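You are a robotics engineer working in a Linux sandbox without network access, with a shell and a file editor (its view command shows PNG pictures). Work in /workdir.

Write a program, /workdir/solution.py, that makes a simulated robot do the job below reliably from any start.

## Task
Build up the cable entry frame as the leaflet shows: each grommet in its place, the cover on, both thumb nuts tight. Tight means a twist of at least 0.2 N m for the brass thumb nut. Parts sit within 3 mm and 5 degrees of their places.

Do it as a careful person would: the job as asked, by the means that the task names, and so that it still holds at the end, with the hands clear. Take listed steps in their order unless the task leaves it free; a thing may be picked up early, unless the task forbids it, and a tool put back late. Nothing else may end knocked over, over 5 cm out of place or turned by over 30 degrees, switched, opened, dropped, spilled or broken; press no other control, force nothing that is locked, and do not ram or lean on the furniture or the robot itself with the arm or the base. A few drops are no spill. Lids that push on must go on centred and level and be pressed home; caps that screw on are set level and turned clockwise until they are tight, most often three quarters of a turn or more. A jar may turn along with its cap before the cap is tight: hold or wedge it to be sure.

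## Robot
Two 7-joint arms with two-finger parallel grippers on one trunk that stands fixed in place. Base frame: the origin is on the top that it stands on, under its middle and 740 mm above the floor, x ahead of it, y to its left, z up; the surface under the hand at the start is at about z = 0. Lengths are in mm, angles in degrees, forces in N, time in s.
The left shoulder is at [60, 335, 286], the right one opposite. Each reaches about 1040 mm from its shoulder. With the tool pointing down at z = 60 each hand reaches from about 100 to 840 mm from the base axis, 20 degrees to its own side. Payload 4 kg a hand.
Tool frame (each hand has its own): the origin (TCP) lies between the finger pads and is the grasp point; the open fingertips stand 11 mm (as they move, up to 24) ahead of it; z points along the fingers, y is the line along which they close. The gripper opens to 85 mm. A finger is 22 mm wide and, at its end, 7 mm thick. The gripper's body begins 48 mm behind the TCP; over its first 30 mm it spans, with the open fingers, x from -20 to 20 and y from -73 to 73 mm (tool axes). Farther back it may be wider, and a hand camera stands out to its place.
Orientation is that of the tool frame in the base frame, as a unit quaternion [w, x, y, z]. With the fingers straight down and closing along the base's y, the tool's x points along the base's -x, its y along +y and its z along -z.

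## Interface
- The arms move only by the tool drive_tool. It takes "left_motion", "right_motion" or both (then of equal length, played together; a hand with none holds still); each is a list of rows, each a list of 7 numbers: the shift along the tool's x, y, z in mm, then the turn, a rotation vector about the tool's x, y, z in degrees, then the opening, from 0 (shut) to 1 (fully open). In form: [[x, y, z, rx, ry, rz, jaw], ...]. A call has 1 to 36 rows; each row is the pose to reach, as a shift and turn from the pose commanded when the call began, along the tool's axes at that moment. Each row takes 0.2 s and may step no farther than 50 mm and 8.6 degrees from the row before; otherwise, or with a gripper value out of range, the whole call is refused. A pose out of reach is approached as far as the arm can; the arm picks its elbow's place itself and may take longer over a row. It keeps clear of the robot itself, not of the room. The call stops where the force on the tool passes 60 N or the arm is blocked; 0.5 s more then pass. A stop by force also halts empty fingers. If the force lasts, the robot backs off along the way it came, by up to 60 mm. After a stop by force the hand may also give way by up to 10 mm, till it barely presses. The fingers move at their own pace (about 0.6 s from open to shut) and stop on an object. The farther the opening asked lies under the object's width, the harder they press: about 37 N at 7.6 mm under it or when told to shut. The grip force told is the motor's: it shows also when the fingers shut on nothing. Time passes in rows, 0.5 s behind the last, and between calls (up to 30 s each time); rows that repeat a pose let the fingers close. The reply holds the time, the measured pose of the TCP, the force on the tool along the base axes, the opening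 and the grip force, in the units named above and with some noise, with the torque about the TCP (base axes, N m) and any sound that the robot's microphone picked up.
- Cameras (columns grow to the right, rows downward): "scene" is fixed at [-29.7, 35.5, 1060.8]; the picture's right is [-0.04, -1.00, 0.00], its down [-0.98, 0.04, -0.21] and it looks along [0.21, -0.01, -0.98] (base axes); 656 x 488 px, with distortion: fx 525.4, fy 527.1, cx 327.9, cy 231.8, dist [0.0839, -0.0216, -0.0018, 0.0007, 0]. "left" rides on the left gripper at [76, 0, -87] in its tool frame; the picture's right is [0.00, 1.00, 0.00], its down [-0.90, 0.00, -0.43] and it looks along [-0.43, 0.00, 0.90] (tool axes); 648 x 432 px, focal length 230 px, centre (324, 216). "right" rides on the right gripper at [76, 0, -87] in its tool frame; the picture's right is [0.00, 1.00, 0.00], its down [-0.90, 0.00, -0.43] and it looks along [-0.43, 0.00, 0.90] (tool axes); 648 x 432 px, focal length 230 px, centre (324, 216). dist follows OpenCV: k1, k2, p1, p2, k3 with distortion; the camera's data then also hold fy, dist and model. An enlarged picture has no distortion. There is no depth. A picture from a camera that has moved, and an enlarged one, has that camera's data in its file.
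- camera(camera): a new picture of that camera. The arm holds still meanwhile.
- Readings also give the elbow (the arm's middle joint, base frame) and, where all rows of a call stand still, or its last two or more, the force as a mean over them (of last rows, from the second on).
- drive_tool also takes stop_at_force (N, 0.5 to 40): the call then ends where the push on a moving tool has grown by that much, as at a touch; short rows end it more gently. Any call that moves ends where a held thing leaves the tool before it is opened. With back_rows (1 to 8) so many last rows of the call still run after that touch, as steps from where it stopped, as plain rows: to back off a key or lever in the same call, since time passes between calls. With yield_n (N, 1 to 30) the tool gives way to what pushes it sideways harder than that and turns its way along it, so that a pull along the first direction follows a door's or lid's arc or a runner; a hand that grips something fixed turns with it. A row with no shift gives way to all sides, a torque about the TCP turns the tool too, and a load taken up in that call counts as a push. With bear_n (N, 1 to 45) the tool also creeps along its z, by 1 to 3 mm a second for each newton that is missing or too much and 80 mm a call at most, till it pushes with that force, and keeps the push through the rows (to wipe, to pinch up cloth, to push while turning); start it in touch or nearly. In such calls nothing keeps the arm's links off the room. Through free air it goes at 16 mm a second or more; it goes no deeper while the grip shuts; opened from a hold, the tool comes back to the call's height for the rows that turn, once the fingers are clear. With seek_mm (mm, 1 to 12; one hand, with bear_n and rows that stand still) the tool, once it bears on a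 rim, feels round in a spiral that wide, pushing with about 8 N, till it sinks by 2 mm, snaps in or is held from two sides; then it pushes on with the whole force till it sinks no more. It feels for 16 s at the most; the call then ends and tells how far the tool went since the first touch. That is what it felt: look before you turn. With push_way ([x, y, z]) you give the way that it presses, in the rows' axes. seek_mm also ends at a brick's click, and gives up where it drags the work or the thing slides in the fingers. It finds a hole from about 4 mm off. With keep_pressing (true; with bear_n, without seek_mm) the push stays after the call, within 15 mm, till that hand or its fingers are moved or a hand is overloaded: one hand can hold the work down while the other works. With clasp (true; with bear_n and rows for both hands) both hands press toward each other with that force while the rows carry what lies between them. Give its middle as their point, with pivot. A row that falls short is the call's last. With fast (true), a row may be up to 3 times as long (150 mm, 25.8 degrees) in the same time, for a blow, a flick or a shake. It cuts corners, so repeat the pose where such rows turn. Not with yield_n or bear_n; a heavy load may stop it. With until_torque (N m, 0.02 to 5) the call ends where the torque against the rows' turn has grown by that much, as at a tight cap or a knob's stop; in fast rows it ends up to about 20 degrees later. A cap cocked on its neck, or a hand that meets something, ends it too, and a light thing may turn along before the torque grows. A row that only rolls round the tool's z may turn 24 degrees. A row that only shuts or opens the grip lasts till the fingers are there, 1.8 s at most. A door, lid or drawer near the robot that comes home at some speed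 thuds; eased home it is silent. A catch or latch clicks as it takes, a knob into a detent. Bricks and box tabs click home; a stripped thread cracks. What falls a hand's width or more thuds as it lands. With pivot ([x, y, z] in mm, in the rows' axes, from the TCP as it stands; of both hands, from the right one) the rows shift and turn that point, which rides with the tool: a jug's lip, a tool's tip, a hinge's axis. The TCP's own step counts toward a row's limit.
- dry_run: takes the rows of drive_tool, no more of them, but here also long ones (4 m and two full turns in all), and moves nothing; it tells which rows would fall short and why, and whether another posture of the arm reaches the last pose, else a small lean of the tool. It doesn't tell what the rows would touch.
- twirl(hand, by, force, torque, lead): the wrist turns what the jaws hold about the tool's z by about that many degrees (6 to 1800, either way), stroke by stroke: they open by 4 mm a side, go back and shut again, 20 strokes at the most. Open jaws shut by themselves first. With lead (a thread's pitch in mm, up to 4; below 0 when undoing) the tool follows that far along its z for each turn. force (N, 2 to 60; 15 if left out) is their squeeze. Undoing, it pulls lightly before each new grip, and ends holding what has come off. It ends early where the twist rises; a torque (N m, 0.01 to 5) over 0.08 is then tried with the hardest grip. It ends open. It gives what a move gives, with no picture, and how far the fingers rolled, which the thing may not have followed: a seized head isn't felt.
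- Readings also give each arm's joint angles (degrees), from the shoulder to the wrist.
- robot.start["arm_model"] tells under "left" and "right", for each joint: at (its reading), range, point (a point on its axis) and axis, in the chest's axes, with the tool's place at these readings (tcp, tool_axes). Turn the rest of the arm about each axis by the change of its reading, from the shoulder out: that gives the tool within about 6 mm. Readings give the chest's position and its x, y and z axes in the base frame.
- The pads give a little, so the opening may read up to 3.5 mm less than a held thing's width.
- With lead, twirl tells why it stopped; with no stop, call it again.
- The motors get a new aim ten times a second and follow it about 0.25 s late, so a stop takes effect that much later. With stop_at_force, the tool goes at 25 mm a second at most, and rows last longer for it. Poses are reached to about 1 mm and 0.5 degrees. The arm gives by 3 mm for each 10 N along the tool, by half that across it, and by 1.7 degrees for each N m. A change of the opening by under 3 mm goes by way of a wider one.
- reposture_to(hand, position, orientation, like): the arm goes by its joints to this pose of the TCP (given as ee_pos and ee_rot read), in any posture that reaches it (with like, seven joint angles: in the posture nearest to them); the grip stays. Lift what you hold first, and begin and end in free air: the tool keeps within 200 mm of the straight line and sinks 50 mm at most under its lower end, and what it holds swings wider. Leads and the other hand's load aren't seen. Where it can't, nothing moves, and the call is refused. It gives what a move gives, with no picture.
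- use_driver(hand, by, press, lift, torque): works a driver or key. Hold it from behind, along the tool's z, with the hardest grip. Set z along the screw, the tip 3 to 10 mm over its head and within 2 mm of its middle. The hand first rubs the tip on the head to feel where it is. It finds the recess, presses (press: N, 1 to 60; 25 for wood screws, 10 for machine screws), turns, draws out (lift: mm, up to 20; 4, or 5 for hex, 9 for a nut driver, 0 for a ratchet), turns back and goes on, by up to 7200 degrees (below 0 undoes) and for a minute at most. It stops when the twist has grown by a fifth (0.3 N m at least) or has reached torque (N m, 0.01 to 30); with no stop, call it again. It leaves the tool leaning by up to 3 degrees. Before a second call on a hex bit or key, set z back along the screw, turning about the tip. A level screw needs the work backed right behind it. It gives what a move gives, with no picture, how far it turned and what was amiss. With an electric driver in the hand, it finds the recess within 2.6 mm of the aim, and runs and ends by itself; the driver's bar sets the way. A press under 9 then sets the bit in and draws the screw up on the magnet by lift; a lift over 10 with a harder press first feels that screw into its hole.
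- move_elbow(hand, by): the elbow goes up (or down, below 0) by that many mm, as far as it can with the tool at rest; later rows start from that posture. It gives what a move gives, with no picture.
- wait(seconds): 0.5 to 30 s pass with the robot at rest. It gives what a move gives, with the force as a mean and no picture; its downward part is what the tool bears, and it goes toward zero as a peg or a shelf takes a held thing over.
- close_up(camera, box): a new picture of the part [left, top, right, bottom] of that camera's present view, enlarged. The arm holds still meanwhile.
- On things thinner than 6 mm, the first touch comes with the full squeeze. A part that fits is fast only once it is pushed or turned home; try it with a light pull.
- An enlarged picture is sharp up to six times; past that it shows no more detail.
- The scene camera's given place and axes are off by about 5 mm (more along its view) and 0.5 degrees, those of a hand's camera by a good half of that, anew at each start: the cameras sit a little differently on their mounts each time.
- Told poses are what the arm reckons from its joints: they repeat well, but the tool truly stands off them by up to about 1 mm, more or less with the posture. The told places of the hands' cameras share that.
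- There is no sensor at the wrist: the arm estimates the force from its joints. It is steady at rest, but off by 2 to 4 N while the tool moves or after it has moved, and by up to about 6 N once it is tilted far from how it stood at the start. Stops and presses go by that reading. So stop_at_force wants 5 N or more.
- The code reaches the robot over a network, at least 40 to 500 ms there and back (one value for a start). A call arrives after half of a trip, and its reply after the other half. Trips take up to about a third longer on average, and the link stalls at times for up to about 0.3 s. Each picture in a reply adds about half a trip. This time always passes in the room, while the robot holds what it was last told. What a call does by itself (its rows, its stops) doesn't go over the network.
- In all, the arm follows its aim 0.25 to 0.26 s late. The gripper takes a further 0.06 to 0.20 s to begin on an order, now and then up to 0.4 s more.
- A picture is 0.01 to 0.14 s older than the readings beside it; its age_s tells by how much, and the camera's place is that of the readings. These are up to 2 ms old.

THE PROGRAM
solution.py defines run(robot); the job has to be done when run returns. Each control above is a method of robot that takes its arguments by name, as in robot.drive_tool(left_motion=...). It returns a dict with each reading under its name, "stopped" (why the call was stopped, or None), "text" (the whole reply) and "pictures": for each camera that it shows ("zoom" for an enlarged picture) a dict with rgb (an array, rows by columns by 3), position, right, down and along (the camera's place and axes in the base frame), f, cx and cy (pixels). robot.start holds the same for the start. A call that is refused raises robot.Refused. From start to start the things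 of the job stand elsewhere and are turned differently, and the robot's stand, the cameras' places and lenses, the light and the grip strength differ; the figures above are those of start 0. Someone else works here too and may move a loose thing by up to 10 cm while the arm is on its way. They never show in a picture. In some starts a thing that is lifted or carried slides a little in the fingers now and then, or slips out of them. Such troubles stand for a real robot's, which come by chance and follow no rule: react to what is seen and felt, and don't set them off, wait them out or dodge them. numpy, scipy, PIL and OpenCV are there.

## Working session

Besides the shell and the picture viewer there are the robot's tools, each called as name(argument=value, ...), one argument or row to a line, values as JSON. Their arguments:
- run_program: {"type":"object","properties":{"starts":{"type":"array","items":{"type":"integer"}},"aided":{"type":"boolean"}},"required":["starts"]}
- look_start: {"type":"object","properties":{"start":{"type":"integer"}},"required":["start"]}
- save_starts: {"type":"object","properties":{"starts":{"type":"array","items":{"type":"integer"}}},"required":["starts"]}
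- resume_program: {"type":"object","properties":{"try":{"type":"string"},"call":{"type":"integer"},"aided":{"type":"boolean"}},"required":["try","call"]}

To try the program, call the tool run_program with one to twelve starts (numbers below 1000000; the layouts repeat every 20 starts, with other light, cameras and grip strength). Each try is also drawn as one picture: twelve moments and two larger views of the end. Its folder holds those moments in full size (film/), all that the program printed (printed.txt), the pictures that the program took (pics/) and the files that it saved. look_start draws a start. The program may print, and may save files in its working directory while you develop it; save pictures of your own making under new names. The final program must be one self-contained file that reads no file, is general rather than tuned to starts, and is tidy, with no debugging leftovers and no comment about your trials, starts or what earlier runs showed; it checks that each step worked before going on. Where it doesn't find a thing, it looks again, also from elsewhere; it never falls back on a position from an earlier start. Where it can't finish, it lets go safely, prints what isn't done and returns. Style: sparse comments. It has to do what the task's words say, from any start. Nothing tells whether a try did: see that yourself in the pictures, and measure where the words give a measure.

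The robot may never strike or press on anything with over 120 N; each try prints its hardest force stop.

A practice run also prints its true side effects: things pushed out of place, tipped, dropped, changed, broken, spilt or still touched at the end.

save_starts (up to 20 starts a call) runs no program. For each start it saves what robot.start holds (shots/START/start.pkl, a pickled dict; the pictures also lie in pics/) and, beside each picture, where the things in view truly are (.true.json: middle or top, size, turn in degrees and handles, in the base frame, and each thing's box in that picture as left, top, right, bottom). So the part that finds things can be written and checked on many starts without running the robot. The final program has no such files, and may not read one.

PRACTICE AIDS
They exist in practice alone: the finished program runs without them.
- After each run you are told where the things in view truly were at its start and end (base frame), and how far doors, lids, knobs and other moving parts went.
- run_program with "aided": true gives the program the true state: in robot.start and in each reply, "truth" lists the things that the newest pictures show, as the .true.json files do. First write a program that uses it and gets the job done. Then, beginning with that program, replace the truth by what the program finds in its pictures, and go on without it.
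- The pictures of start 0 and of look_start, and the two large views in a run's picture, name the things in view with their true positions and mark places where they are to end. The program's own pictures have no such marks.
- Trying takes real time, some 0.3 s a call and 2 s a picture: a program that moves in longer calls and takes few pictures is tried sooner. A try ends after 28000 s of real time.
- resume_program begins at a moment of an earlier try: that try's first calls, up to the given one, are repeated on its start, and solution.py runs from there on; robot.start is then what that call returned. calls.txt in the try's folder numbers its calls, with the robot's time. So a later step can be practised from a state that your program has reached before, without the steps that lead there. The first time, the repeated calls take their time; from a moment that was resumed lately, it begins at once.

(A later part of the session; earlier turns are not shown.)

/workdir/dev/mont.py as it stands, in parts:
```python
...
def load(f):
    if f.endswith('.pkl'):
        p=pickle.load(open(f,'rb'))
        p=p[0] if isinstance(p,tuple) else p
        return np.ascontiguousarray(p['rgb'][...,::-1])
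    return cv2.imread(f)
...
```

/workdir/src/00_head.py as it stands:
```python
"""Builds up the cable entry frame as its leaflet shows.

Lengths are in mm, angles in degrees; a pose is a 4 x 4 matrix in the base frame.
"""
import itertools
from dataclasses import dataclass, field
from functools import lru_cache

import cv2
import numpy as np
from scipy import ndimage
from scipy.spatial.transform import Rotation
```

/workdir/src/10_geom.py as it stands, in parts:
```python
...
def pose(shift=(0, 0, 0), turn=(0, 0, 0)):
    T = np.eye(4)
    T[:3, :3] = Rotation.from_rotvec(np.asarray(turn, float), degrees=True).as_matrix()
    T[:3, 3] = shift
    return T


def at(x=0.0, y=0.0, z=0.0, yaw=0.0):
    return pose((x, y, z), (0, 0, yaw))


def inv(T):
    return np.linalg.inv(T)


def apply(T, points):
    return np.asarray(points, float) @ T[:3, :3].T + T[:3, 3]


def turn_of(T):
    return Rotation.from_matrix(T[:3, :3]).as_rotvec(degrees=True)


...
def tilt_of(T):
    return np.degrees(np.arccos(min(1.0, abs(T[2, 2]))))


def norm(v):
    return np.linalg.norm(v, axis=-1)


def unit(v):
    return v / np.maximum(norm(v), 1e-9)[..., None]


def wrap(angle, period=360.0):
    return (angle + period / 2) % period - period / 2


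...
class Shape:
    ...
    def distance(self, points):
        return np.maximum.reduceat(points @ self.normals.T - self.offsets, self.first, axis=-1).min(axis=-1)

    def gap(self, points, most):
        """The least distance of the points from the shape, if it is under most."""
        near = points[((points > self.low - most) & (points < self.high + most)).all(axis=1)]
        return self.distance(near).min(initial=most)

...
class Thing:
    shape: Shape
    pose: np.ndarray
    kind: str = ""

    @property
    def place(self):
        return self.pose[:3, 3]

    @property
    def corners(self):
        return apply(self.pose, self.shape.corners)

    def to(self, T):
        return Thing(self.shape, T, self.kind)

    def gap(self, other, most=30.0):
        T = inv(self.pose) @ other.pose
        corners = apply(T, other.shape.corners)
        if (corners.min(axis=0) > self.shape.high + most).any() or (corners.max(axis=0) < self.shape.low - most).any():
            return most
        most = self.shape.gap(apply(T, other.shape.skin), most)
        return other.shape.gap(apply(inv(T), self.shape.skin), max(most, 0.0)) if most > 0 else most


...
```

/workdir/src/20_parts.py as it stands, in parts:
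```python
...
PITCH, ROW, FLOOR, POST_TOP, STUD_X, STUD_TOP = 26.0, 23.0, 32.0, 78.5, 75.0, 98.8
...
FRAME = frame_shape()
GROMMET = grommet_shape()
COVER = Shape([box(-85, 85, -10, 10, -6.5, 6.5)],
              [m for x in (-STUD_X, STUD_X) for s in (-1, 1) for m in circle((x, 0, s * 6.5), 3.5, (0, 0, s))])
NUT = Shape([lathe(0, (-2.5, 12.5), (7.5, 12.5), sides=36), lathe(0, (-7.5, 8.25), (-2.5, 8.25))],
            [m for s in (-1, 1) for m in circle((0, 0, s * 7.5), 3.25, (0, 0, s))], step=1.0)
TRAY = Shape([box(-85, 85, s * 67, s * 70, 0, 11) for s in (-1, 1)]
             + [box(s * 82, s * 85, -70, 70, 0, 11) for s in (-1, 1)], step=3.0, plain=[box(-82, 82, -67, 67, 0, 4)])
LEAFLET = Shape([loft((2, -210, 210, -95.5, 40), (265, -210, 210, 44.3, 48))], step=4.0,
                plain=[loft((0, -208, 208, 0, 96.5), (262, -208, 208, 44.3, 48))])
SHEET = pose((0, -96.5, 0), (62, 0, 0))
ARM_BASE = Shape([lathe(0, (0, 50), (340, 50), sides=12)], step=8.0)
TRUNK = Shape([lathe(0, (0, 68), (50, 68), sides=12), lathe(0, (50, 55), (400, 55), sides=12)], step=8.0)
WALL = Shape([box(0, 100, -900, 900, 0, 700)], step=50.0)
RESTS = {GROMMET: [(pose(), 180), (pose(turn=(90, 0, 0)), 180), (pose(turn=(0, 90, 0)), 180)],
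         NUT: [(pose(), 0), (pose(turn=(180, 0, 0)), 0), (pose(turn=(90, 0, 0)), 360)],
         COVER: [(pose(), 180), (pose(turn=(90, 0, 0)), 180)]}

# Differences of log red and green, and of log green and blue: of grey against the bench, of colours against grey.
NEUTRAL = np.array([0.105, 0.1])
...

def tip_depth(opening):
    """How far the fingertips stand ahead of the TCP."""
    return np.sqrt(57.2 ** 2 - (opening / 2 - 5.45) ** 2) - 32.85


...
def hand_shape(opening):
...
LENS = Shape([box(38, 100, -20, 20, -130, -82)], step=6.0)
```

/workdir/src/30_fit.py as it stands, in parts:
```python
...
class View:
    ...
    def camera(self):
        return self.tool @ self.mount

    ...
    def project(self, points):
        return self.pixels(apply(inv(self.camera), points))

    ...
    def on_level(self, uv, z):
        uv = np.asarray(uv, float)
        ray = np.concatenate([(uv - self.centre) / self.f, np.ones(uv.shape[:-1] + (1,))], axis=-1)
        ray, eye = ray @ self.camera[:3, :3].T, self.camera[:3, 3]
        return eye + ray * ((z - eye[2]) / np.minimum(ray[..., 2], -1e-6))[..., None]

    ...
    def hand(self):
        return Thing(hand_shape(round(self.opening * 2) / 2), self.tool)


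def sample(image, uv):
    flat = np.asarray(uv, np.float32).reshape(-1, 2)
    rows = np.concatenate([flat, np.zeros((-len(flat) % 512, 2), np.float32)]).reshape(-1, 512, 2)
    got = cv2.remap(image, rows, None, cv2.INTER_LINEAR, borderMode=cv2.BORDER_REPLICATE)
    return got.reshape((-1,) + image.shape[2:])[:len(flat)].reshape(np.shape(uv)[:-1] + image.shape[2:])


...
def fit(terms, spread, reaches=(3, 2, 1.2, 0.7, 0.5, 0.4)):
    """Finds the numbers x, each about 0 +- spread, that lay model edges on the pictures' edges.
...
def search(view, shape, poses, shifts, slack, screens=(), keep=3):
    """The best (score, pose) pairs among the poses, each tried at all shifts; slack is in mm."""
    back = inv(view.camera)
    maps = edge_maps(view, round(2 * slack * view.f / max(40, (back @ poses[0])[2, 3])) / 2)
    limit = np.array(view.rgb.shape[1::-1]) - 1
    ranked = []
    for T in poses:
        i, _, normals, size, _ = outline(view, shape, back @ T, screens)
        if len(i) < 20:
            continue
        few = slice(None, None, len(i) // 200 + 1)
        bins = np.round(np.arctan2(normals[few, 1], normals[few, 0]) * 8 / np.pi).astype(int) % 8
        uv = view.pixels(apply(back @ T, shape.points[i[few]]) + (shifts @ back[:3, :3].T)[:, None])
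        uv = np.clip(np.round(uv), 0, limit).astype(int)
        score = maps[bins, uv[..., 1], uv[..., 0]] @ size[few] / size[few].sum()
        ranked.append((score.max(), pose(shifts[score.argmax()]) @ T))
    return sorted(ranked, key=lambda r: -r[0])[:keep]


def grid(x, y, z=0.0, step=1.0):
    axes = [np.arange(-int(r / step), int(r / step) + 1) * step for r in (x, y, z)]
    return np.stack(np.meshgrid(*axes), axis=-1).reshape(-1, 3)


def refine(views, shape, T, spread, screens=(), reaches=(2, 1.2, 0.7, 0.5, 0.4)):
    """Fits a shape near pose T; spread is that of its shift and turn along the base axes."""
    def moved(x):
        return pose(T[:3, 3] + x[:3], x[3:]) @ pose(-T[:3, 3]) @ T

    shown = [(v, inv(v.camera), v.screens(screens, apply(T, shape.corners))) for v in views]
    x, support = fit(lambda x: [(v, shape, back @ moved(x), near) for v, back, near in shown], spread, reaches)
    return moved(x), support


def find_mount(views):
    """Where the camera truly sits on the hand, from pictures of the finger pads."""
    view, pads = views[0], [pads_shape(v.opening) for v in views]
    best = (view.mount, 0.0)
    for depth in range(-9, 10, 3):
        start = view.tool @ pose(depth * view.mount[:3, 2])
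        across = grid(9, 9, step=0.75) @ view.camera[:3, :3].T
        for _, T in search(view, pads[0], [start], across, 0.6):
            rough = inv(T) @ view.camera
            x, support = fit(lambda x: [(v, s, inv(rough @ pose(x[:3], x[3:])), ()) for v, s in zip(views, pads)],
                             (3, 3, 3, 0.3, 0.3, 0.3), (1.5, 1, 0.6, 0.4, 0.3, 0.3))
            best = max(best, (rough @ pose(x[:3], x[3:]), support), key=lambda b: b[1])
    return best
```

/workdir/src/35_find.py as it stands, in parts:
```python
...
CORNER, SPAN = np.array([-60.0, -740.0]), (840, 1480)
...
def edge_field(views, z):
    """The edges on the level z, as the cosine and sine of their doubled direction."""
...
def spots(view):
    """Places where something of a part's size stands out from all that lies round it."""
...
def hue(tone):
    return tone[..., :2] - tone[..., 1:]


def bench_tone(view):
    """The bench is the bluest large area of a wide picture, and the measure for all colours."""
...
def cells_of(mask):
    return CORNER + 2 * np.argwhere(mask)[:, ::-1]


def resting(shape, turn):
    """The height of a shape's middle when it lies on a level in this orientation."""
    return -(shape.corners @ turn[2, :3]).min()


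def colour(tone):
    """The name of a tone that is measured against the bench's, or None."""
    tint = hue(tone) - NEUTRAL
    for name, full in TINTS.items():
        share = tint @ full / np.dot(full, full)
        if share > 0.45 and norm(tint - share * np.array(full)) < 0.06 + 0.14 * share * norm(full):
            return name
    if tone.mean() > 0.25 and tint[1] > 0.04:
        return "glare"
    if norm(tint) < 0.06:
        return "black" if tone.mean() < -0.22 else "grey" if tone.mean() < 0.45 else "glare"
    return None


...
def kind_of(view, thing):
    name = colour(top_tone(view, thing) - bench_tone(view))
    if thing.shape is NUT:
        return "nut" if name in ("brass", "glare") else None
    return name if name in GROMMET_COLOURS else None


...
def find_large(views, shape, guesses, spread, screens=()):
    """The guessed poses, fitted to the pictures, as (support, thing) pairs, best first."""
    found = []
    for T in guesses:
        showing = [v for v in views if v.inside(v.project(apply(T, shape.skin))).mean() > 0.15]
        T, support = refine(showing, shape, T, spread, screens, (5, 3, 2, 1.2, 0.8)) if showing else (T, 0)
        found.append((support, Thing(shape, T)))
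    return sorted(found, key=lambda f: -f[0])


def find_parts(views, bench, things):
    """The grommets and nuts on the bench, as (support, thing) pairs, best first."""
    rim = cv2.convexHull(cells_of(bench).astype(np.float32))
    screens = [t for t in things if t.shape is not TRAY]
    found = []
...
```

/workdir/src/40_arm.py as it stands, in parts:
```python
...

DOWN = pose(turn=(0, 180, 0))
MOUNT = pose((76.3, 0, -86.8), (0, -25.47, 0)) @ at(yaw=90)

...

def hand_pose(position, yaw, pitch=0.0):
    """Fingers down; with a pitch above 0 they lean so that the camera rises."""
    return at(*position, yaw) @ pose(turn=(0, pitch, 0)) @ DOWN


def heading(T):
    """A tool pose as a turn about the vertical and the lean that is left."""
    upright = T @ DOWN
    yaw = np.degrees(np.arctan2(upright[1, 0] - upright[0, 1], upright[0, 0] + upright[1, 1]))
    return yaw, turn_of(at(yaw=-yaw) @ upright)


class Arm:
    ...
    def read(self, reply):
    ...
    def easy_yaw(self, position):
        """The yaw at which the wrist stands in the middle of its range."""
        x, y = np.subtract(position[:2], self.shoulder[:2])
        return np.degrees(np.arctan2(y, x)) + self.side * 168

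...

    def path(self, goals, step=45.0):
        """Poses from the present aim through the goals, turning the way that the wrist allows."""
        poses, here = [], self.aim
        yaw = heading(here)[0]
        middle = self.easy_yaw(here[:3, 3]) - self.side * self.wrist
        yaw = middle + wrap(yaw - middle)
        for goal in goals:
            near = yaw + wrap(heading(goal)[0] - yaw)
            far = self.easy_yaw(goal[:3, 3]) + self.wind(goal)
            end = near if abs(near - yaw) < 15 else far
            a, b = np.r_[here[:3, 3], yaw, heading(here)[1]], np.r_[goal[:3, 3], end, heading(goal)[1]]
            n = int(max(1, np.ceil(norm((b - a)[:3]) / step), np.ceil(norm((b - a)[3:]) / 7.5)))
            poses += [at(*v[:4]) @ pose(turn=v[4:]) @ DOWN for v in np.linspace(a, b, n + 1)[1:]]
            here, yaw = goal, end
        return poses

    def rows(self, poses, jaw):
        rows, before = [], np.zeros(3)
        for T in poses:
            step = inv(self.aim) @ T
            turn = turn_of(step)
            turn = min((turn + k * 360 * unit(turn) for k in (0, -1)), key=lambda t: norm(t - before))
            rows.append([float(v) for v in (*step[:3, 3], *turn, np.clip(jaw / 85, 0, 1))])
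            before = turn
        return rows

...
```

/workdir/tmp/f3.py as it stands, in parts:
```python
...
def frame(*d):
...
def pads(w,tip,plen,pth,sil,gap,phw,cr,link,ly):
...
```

```bash
cd /workdir && python - <<'E'
import re
s=open('src/30_fit.py').read()
old=s[s.index('def refine('):s.index('def find_mount(')]
new='''def refine(views, shape, T, spread, screens=(), reaches=(2, 1.2, 0.7, 0.5, 0.4), axes=np.eye(4)):
    """Fits a shape near pose T; spread is that of its shift and turn along the axes."""
    def moved(x):
        return pose(T[:3, 3] + axes[:3, :3] @ x[:3], axes[:3, :3] @ x[3:]) @ pose(-T[:3, 3]) @ T

    shown = [(v, inv(v.camera), v.screens(screens, apply(T, shape.corners))) for v in views]
    x, support = fit(lambda x: [(v, shape, back @ moved(x), near) for v, back, near in shown], spread, reaches)
    return support, Thing(shape, moved(x))


def best_of(found):
    return max(found, key=lambda f: f[0], default=(0.0, None))


'''
s=s.replace(old,new)
old=s[s.index('    best = (view.mount, 0.0)'):]
new='''    found = []
    for depth in range(-9, 10, 3):
        start = view.tool @ pose(depth * view.mount[:3, 2])
        across = grid(9, 9, step=0.75) @ view.camera[:3, :3].T
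        for T in search(view, pads[0], [start], across, 0.6):
            rough = inv(T) @ view.camera
            x, support = fit(lambda x: [(v, s, inv(rough @ pose(x[:3], x[3:])), ()) for v, s in zip(views, pads)],
                             (3, 3, 3, 0.3, 0.3, 0.3), (1.5, 1, 0.6, 0.4, 0.3, 0.3))
            found.append((support, rough @ pose(x[:3], x[3:])))
    return best_of(found)

'''
s=s.replace(old,new)
s=s.replace('''"""The best (score, pose) pairs among the poses, each tried at all shifts; slack is in mm."""''','''"""The best of the poses, each tried at all shifts; slack is in mm."""''')
s=s.replace("    return sorted(ranked, key=lambda r: -r[0])[:keep]","    return [T for _, T in sorted(ranked, key=lambda r: -r[0])[:keep]]")
s=s.replace('''    return np.stack(np.meshgrid(*axes), axis=-1).reshape(-1, 3)
''','''    return np.stack(np.meshgrid(*axes), axis=-1).reshape(-1, 3).astype(float)
''')
open('src/30_fit.py','w').write(s)

s=open('src/35_find.py').read()
head=s[:s.index('def colour(')]
tail='''def kind_of(view, part):
    """A part's kind by its shape and the colour of its top, or None if they do not agree."""
    top = part.place + grid(7, 7, step=1.5) + [0, 0, resting(part.shape, part.pose)]
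    tone = np.median(sample(view.tone, view.project(top)), axis=0) - bench_tone(view)
    tint, light = hue(tone) - NEUTRAL, tone.mean()
    for kind, full in TINTS.items():
        share = tint @ full / np.dot(full, full)
        if (kind == "nut") == (part.shape is NUT) and norm(tint - share * np.array(full)) < 0.07 + 0.14 * share:
            if share > 0.3 or (kind == "nut" and share > 0.02 and light > 0.15):
                return kind
    if part.shape is GROMMET and norm(tint) < 0.06:
        return "grey" if light > -0.22 else "black"
    return None


def floor_under(spot, things):
    """The height of the flat thing that lies under a spot, or of the bench."""
    levels = np.c_[np.tile(spot[:2], (16, 1)), np.arange(16) + 0.5]
    inside = [t.shape.distance(apply(inv(t.pose), levels)) < 0 for t in things]
    return int(np.argmin(np.any(inside, axis=0)))


def recognise(view, shape, spot, floor, screens, leans=(0,)):
    """The (support, thing) of this shape that best explains what lies near a spot of the picture."""
    uv, found = view.project(spot), []
    near = view.screens(screens, spot[None], 30 + norm(shape.high))
    grain = max(0.7, 1.6 * norm(spot - view.camera[:3, 3]) / view.f)
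    tilts = [at(yaw=way) @ pose(turn=(lean, 0, 0)) @ at(yaw=-way)
             for lean in leans for way in range(0, 360 if lean else 1, 45)]
    for k, (turn, period) in enumerate(RESTS[shape]):
        turns = [tilt @ at(yaw=yaw) @ turn for tilt in tilts
                 for yaw in np.arange(0, period or 1, min(15, 300 / norm(shape.high)))]
        poses = [pose(view.on_level(uv, floor + resting(shape, T))) @ T for T in turns]
        for T in search(view, shape, poses, grid(15, 15, step=1.25 * grain), grain, near, len(leans) + (k == 0)):
            support, thing = refine([view], shape, T, (3, 3, 2, 4, 4, 8), near)
            found.append((support - 0.1 * (k > 0), thing))
    return best_of(found)


def in_hand(view, part):
    """The (support, thing) of a held part, which may have slid and turned between the pads."""
    turns = [pose(part.place, a * view.tool[:3, 1]) @ pose(-part.place) @ part.pose for a in range(-30, 31, 5)]
    starts = search(view, part.shape, turns, grid(12, 0, 12, 0.8) @ view.tool[:3, :3].T, 0.7, [view.hand()])
    return best_of(refine([view], part.shape, T, (2, 1, 2, 1.5, 3, 1.5), axes=view.tool) for T in [part.pose, *starts])


def find_large(views, shape, guesses, spread, screens=()):
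    """The guessed poses, fitted to the pictures, as (support, thing) pairs."""
    for T in guesses:
        shown = np.array([v.inside(v.project(apply(T, shape.skin))) for v in views])
        if shown.any(axis=0).mean() > 0.4:
            showing = [v for v, points in zip(views, shown) if points.mean() > 0.15]
            yield refine(showing, shape, T, spread, screens, (5, 3, 2, 1.2, 0.8))


def distinct(found, least, apart):
    """The things with enough support, best first, without those that were found twice."""
    things = []
    for support, thing in sorted(found, key=lambda f: -f[0]):
        if support > least and all(norm(thing.place - other.place) > apart for other in things):
            things.append(thing)
    return things


def find_frame(views, field):
    guesses = match_lines(field, rectangle(228, 68), range(-180, 0, 3), 4)
    return distinct(find_large(views, FRAME, guesses, (3, 3, 1, 0.3, 0.3, 3)), 0.55, 0)[:1]


def find_leaflet(views, far):
    lines = [(np.array([a, -96.5]), np.array([b, -96.5]), weight)
             for a, b, weight in ((-210, 210, 1), (-270, -214, -2), (214, 270, -2))]
    guesses = [T @ at(x) for T in match_lines(edge_field(views, 3), lines, range(-150, -30), 4) for x in (-7, 0, 7)]
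    found = find_large(views, LEAFLET, [T for T in guesses if T[0, 3] < far - 40], (6, 6, 1, 0.3, 0.3, 2))
    return distinct(found, 0.45, 0)[:1]


def find_trays(views, field, screens):
    guesses = match_lines(field, rectangle(168, 138), range(0, 180, 3), 3)
    return distinct(find_large(views, TRAY, guesses, (3, 3, 0.5, 0.3, 0.3, 3), screens), 0.45, 120)[:2]


def find_covers(views, field, things):
    guesses = [at(z=floor_under(T[:3, 3], things) + resting(COVER, turn)) @ T @ turn
               for T in match_lines(field, rectangle(170, 20), range(0, 180, 3), 5) for turn, _ in RESTS[COVER]]
    found = find_large(views, COVER, guesses, (3, 3, 2, 2, 2, 3), [t for t in things if t.shape is not TRAY])
    return [Thing(COVER, t.pose, "cover") for t in distinct(found, 0.7, 0)[:1]]


def find_parts(views, bench, things):
    """The grommets and nuts that lie on the bench, the surest first."""
    rim = cv2.convexHull(cells_of(bench).astype(np.float32))
    screens = [t for t in things if t.shape is not TRAY]
    found = []
    for view in views:
        for spot in spots(view):
            if cv2.pointPolygonTest(rim, tuple(spot[:2]), True) < 0 or not view.free(spot[None], screens)[0]:
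                continue
            for shape in (GROMMET, NUT):
                support, part = recognise(view, shape, spot, floor_under(spot, things), screens)
                if part and all(t.shape.distance(apply(inv(t.pose), [part.place]))[0] > 4 for t in things):
                    part.kind, part.support = kind_of(view, part), support
                    found += [(support, part)] if part.kind else []
    return distinct(found, 0.42, 18)


def read_drawing(view, leaflet):
    """The colours in the drawing of the finished frame, by rows from the bottom and from the mark on."""
    def tones(points):
        return sample(view.tone, view.project(apply(leaflet.pose @ SHEET, points)))

    around = tones(DRAWN_CELLS.mean(axis=0) + grid(75, 50, step=2))
    paper = np.median(around[around.sum(axis=1) > np.percentile(around.sum(axis=1), 65)], axis=0)
    cells = tones(np.r_[DRAWN_CELLS, [DRAWN_MARK]][:, None] + grid(14, 14, step=1)[:, None, None] + grid(6, 6, step=2))
    unlike = np.stack([np.minimum(norm(cells - paper - ink), 0.5).mean(axis=2) for ink in INKS.values()], axis=2)
    choice = np.c_[unlike[:, :-1, :-1].argmin(axis=2), np.full(len(unlike), len(INKS) - 1)]
    left = np.take_along_axis(unlike, choice[..., None], axis=2)[..., 0]
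    best = left.sum(axis=1).argmin()
    names = [list(INKS)[k] for k in choice[best, :-1]]
    return [names[:5], names[5:]] if left[best].max() < 0.33 else None


def shows_mark(view, frame):
    mark, plain = (np.median(sample(view.tone, view.project(apply(frame.pose, grid(3, 0, 3) + (x, -10, 44.5)))), axis=0)
                   for x in (-STUD_X, STUD_X))
    return hue(mark - plain).sum() > 0.3
'''
open('src/35_find.py','w').write(head+tail)

s=open('src/20_parts.py').read()
old=s[s.index('# Differences of log'):s.index('def tip_depth')]
new='''# Hues are log red less log green, and log green less log blue: of grey against the bench, of colours against grey.
NEUTRAL = np.array([0.105, 0.1])
TINTS = {"red": (0.9, 0.06), "green": (-0.62, 0.43), "blue": (-0.33, -0.46), "nut": (0.2, 0.82)}

# The drawing of the finished frame on the sheet, and the tones of its inks against the paper.
DRAWN_CELLS = np.array([(-68.6 + 20.1 * c, 60.8 + 18 * r - 2.55 * c, 0) for r in range(2) for c in range(5)])
DRAWN_MARK = (-86.0, 64.0, 0)
INKS = {"grey": (-0.76, -0.74, -0.72), "black": (-1.25, -1.23, -1.19), "blue": (-1.24, -1.06, -0.67),
        "red": (-0.57, -1.21, -1.2), "green": (-1.23, -0.82, -1.09), "mark": (-0.45, -0.91, -1.15)}


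'''
s=s.replace(old,new)
open('src/20_parts.py','w').write(s)
s=open('src/10_geom.py').read()
s=s.replace('''    kind: str = ""
''','''    kind: str = ""
    support: float = 1.0
''').replace("return Thing(self.shape, T, self.kind)","return Thing(self.shape, T, self.kind, self.support)")
open('src/10_geom.py','w').write(s)
E
cat > src/50_plan.py <<'E'

# ---------------------------------------------------------------- planning grasps and ways

HOVER = 45.0
MARGINS = {LEAFLET: 8.0, WALL: 8.0, ARM_BASE: 12.0, TRUNK: 12.0}


@dataclass(eq=False)
class Grasp:
    arm: Arm
    tool: np.ndarray
    width: float
    jaw: float
    direct: bool


def closing_lines(part):
    """The (direction, width, way down, fit to go into the frame) of the ways to close on a part."""
    axes = part.pose[:3, :3].T
    if part.shape is NUT and abs(axes[2, 2]) > 0.7:
        return [(unit(np.cross(axes[2], at(yaw=yaw)[:3, 0])), 25.0, -axes[2] * np.sign(axes[2, 2]), axes[2, 2] > 0)
                for yaw in range(0, 360, 15)]
    if part.shape is NUT:
        across = unit(np.cross(axes[2], UP))
        return [(s * across, 25.0, -unit(np.cross(across, axes[2])), False) for s in (-1, 1)]
    top = np.abs(axes[:, 2]).argmax()
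    return [(s * axes[k], 2 * part.shape.high[k], -axes[top] * np.sign(axes[top, 2]), (k, top) == (1, 2))
            for k in range(3) if k != top and part.shape.high[k] < 20 for s in (-1, 1)]


def grips(part):
    """The (cost, tool pose, width, opening on the way in, direct) of all grips on a part."""
    middle = apply(part.pose, (0, 0, 2.5 * (part.shape is NUT)))
    for y, width, down, fits in closing_lines(part):
        for pitch in (0, 15, -15, 30, -30, 45, -45, 60, -60):
            z = Rotation.from_rotvec(pitch * y, degrees=True).apply(down)
            for (depth, shallow), (play, tight), aside in itertools.product(
                    ((5, 0), (2.5, 0.6), (0, 2), (-2, 4)), ((14, 0), (9, 1), (5, 3)),
                    (0, -20, 20, -40, 40) if part.shape is COVER else (0,)):
                T = np.eye(4)
                T[:3] = np.c_[np.cross(y, z), y, z, middle + aside * part.pose[:3, 0] - (tip_depth(width) - depth) * z]
                yield shallow + tight + abs(pitch) / 10 + abs(aside) / 10, T, width, width + play, fits and not pitch


def upward_lines(part, tool):
    """The directions of a part that should point up when it is next set down."""
    z = np.array([0.0, 0.0, 1.0])
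    if part.shape is NUT:
        across = unit(np.cross(z, part.pose[:3, :3].T @ tool[:3, 1]))
        return [across, -across] if part.pose[2, 2] < -0.7 else [z]
    if part.shape is COVER and tilt_of(part.pose) > 45:
        return [unit(part.pose[2, :3] + s * 1.1 * z) for s in (-1, 1)]
    return [z, -z]


def raised(part, line):
    """The part's orientation after the least turn that makes this direction of it point up."""
    now = part.pose[:3, :3] @ line
    angle = np.degrees(np.arccos(np.clip(now[2], -1, 1)))
    return pose(turn=angle * unit(np.cross(now, UP))) @ pose(-part.place) @ part.pose


class Scene:
    """What is known to stand on the bench, and the grasps and ways that it leaves free."""

    def __init__(self, arms):
        self.arms = arms
        self.body = [Thing(TRUNK, pose())] + [Thing(ARM_BASE, at(*arm.shoulder[:2])) for arm in arms]
        self.frame = self.leaflet = self.bench = None
        self.room_things, self.loose, self.fitted, self.failed = [], [], [], []

    def on_frame(self, seat):
        return seat.to(self.frame.pose @ seat.pose)

    def things(self, but=None):
        built = [self.frame, *map(self.on_frame, self.fitted)] if self.frame else []
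        return [t for t in (*self.body, *self.room_things, *built, *self.loose) if t is not but]

    def room(self, tool, opening, things, load=None, most=10.0):
        """How far the hand, and a load posed in its frame, keep from the things."""
        movers = [Thing(hand_shape(round(opening)), tool), Thing(LENS, tool)]
        if min(m.corners[:, 2].min() for m in movers) < 1.5:
            return -1.0
        for mover in movers + ([load.to(tool @ load.pose)] if load else []):
            for thing in things:
                margin = MARGINS.get(thing.shape, 0.0)
                most = min(most, thing.gap(mover, most + margin) - margin)
                if most < 0:
                    return most
        return most

    def strain(self, arm, tool):
        """A cost for how near a pose takes an arm to its limits, or to where it has failed."""
        span = norm(tool[:3, 3] - 310 * tool[:3, 2] - arm.shoulder)
        wind = abs(arm.wind(tool))
        if not 245 < span < 730 or wind > 155 or tool[2, 2] > -0.45:
            return np.inf
        again = sum(a is arm and norm((T - tool)[:3, 3]) < 12 and norm(turn_of(inv(T) @ tool)) < 12
                    for a, T in self.failed)
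        return max(0, 290 - span, span - 620) / 15 + max(0, wind - 100) / 15 + 15 * again

    def seatings(self, arm, load, seat, opening):
        """The tool poses that put a load into its seat, the easiest first."""
        target = self.on_frame(seat).pose
        flip = pose(turn=(0, 180, 0)) if load.pose[2, 2] > 0 and load.shape is not NUT else pose()
        tools = [target @ at(yaw=yaw) @ flip @ inv(load.pose) for yaw in range(0, 360, 10 if load.shape is NUT else 180)]
        tools = [T for T in tools if np.isfinite(self.strain(arm, T))]
        tools.sort(key=lambda T: abs(arm.wind(T) - (NUT_START if load.shape is NUT else 0)))
        near = [t for t in self.things() if t not in self.loose]
        return [T for T in tools[:2] if tilt_of(T) < 12 and self.room(T, opening - 2, near, most=1) > 0.3]

    def grasp(self, part, seat, active, direct, near=None):
        """The best (cost, grasp) on a part; one that is not direct needs a place to set it down."""
        things = [t for t in self.things(but=part) if t.gap(part, 330) < 330]
        options = []
        for cost, tool, width, jaw, fits in grips(part):
            if fits or not direct:
                for arm in self.arms:
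                    change = norm(turn_of(inv(arm.aim) @ tool)) if arm is active else 200
                    extra = min(change, 20) / 3 + change / 100 if near else change / 100
                    turning = 0 if direct or self.rights(part, tool) else 25
                    options.append((cost + extra + turning + self.strain(arm, tool), Grasp(arm, tool, width, jaw, direct)))
        best, rooms = (np.inf, None), {}
        for cost, g in sorted(options, key=lambda o: o[0]):
            if cost >= best[0]:
                break
            if id(g.tool) not in rooms:
                rooms[id(g.tool)] = min(self.room(g.tool, opening, things) for opening in (g.jaw, g.width))
            cost += max(0, 7 - rooms[id(g.tool)]) ** 2 / 5
            if rooms[id(g.tool)] > 1 and cost < best[0]:
                if not direct or self.seatings(g.arm, part.to(inv(g.tool) @ part.pose), seat, g.width):
                    best = cost, g
        return best

    @staticmethod
    def rights(part, tool):
        """The orientations to which this grip can turn the part on its way to standing upright."""
        turns = [raised(part, line) for line in upward_lines(part, tool)]
        return [T for T in turns if (T @ inv(part.pose) @ tool)[2, 2] < -0.6]

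    def set_downs(self, arm, load, seat):
        """Tool poses that put a load on a free part of the bench from where it can be taken again."""
        part = load.to(arm.tool @ load.pose)
        turns = self.rights(part, arm.tool) or [pose(-part.place) @ part.pose]
        free = 2 * ndimage.distance_transform_edt(self.bench)
        cells = np.argwhere(free[::12, ::12] > 15 + norm(part.shape.high[:2])) * 12
        places = CORNER + 2 * cells[:, ::-1]
        costs = (norm(places - part.place[:2]) + norm(places - self.frame.place[:2])) / 6 - np.minimum(free[tuple(cells.T)], 60)
        things = self.things()
        for place in places[np.argsort(costs)]:
            options = [at(*place, resting(part.shape, turn), yaw) @ turn for turn in turns for yaw in range(0, 360, 30)]
            options = [(self.strain(arm, T @ inv(load.pose)), T) for T in options]
            options.sort(key=lambda o: o[0] + norm(turn_of(inv(part.pose) @ o[1])) / 100)
            for strain, T in options[:4]:
                if strain > 3 or min(t.gap(part.to(T), 30) for t in things) < 30:
                    continue
                if self.room(T @ inv(load.pose), arm.opening + 8, things) < 10:
                    continue
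                if tilt_of(T) > 20 or T[2, 2] < 0 and part.shape is NUT or self.grasp(part.to(T), seat, arm, True)[0] < 6:
                    yield T @ inv(load.pose)

    def ways(self, arm, goal, opening, load):
        """Lists of poses that lead up, across and down to a goal, the best first."""
        here, things, rated = arm.aim, self.things(), []
        low = max(here[2, 3], goal[2, 3])
        middle = (here[:3, 3] + goal[:3, 3]) / 2
        for height, detour in itertools.product([low] + [z for z in (100, 150, 200, 260, 330) if z > low + 10],
                                                (None, 330, 260, 400)):
            ends = [at(z=height - T[2, 3]) @ T for T in (here, goal)]
            if detour:
                winds = [arm.wind(T) for T in ends]
                via = np.r_[detour, middle[1], height]
                ends.insert(1, hand_pose(via, arm.easy_yaw(via) + np.mean(winds)))
            length = 2 * height + sum(norm((a - b)[:3, 3]) for a, b in zip(ends, ends[1:])) + 60 * bool(detour)
            rated.append((length, ends))
        queue = [(length, k, False, ends) for k, (length, ends) in enumerate(rated)]
        heapq.heapify(queue)
        while queue:
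            cost, k, checked, ends = heapq.heappop(queue)
            if checked:
                yield ends + [goal]
                continue
            room = 20.0
            for T in arm.path(ends, 20, start=ends[0]):
                room = self.room(T, opening, things, load, room) if room > 0.5 else room
            if room > 0.5:
                heapq.heappush(queue, (cost + (20 - room) ** 2 * 2, k, True, ends))

E
python - <<'E'
s=open('/workdir/src/00_head.py').read()
s=s.replace("import itertools\nfrom dataclasses import dataclass, field","import heapq\nimport itertools\nfrom dataclasses import dataclass")
open('/workdir/src/00_head.py','w').write(s)
s=open('/workdir/src/40_arm.py').read()
s=s.replace('''DOWN = pose(turn=(0, 180, 0))
''','''UP = np.array([0.0, 0.0, 1.0])
DOWN = pose(turn=(0, 180, 0))
NUT_START = 125.0
''')
s=s.replace('''def hand_pose(position, yaw, pitch=0.0):
    """Fingers down; with a pitch above 0 they lean so that the camera rises."""
    return at(*position, yaw) @ pose(turn=(0, pitch, 0)) @ DOWN
''','''def hand_pose(position, yaw):
    """Fingers down; at yaw 0 the camera is on the side of the trunk."""
    return at(*position, yaw) @ DOWN
''')
old=s[s.index('    def path('):s.index('    def rows(')]
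new='''    def path(self, goals, step=45.0, start=None):
        """Poses through the goals, with a halt at each, turning the way that the wrist allows."""
        poses, here = [], self.aim if start is None else start
        yaw = heading(here)[0]
        middle = self.easy_yaw(here[:3, 3]) - self.side * self.wrist
        yaw = middle + wrap(yaw - middle)
        for goal in goals:
            near = yaw + wrap(heading(goal)[0] - yaw)
            far = self.easy_yaw(goal[:3, 3]) + self.wind(goal)
            end = near if abs(near - yaw) < 15 else far
            a, b = np.r_[here[:3, 3], yaw, heading(here)[1]], np.r_[goal[:3, 3], end, heading(goal)[1]]
            n = int(max(1, np.ceil(norm((b - a)[:3]) / step), np.ceil((abs(b - a)[3] + norm((b - a)[4:])) / 8)))
            leg = [at(*v[:4]) @ pose(turn=v[4:]) @ DOWN for v in np.linspace(a, b, n + 1)[1:]]
            poses += leg + leg[-1:] * (n > 1 and goal is not goals[-1])
            here, yaw = goal, end
        return poses

    def reaches(self, goals):
        poses = self.path(goals)
        rows = self.rows(poses, self.jaw)[::-(len(poses) // 30 + 1)][::-1]
        try:
            reply = self.robot.dry_run(**{self.name + "_motion": rows})
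        except self.robot.Refused:
            return False
        return not any("fall short" in key for key in reply)

'''
s=s.replace(old,new)
s=s.replace("turn = min((turn + k * 360 * unit(turn) for k in (0, -1)), key=lambda t: norm(t - before))","turn = min((turn + k * 360 * unit(turn) for k in (0, -1, 1)), key=lambda t: norm(t - before))")
open('/workdir/src/40_arm.py','w').write(s)
E
grep -n "dry_run" -A3 runs/00[2-5]_start0/solution.py | head -30; grep -h "fall short" -r runs/*/printed.txt | cut -c1-400 | head -8
```

```text
runs/004_start0/solution.py:79:        r = robot.dry_run(**{h+'_motion': [[0,0,0,0,0,90,1],[0,0,0,0,0,179,1],[0,0,0,0,0,270,1], [0,0,0,0,0,340,1]]})
runs/004_start0/solution.py-80-        print(r['text'], {k: v for k, v in r.items() if k != 'text'})
runs/004_start0/solution.py:81:        r = robot.dry_run(**{h+'_motion': [[0,0,0,0,0,-30,1],[0,0,0,0,0,-60,1],[0,0,0,0,0,-90,1]]})
runs/004_start0/solution.py-82-        print(r['text'])
runs/004_start0/solution.py-83-        for yaw in (0, -45, -90, -135, -180, -225, -270):
runs/004_start0/solution.py-84-            b.move(h, F + [0, 0, 160] + rz(yaw) @ [35, 0, 0], down(yaw), hold=2)
left hand would fall short: row 2, 3, 4 (row 2: joint 6, 7 at its end (1 is at the shoulder); short by 2.0 mm and 58.0 degrees; another posture of the arm reaches the last pose) {'stopped': None, 'left hand would fall short': 'row 2, 3, 4 (row 2: joint 6, 7 at its end (1 is at the shoulder); short by 2.0 mm and 58.0 degrees; another posture of the arm reaches the last pose)', 'pictures': {}}
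right hand would fall short: row 4 (row 4: the arm would meet the other arm; short by 0.0 mm and 56.0 degrees; another posture of the arm reaches the last pose) {'stopped': None, 'right hand would fall short': 'row 4 (row 4: the arm would meet the other arm; short by 0.0 mm and 56.0 degrees; another posture of the arm reaches the last pose)', 'pictures': {}}
```

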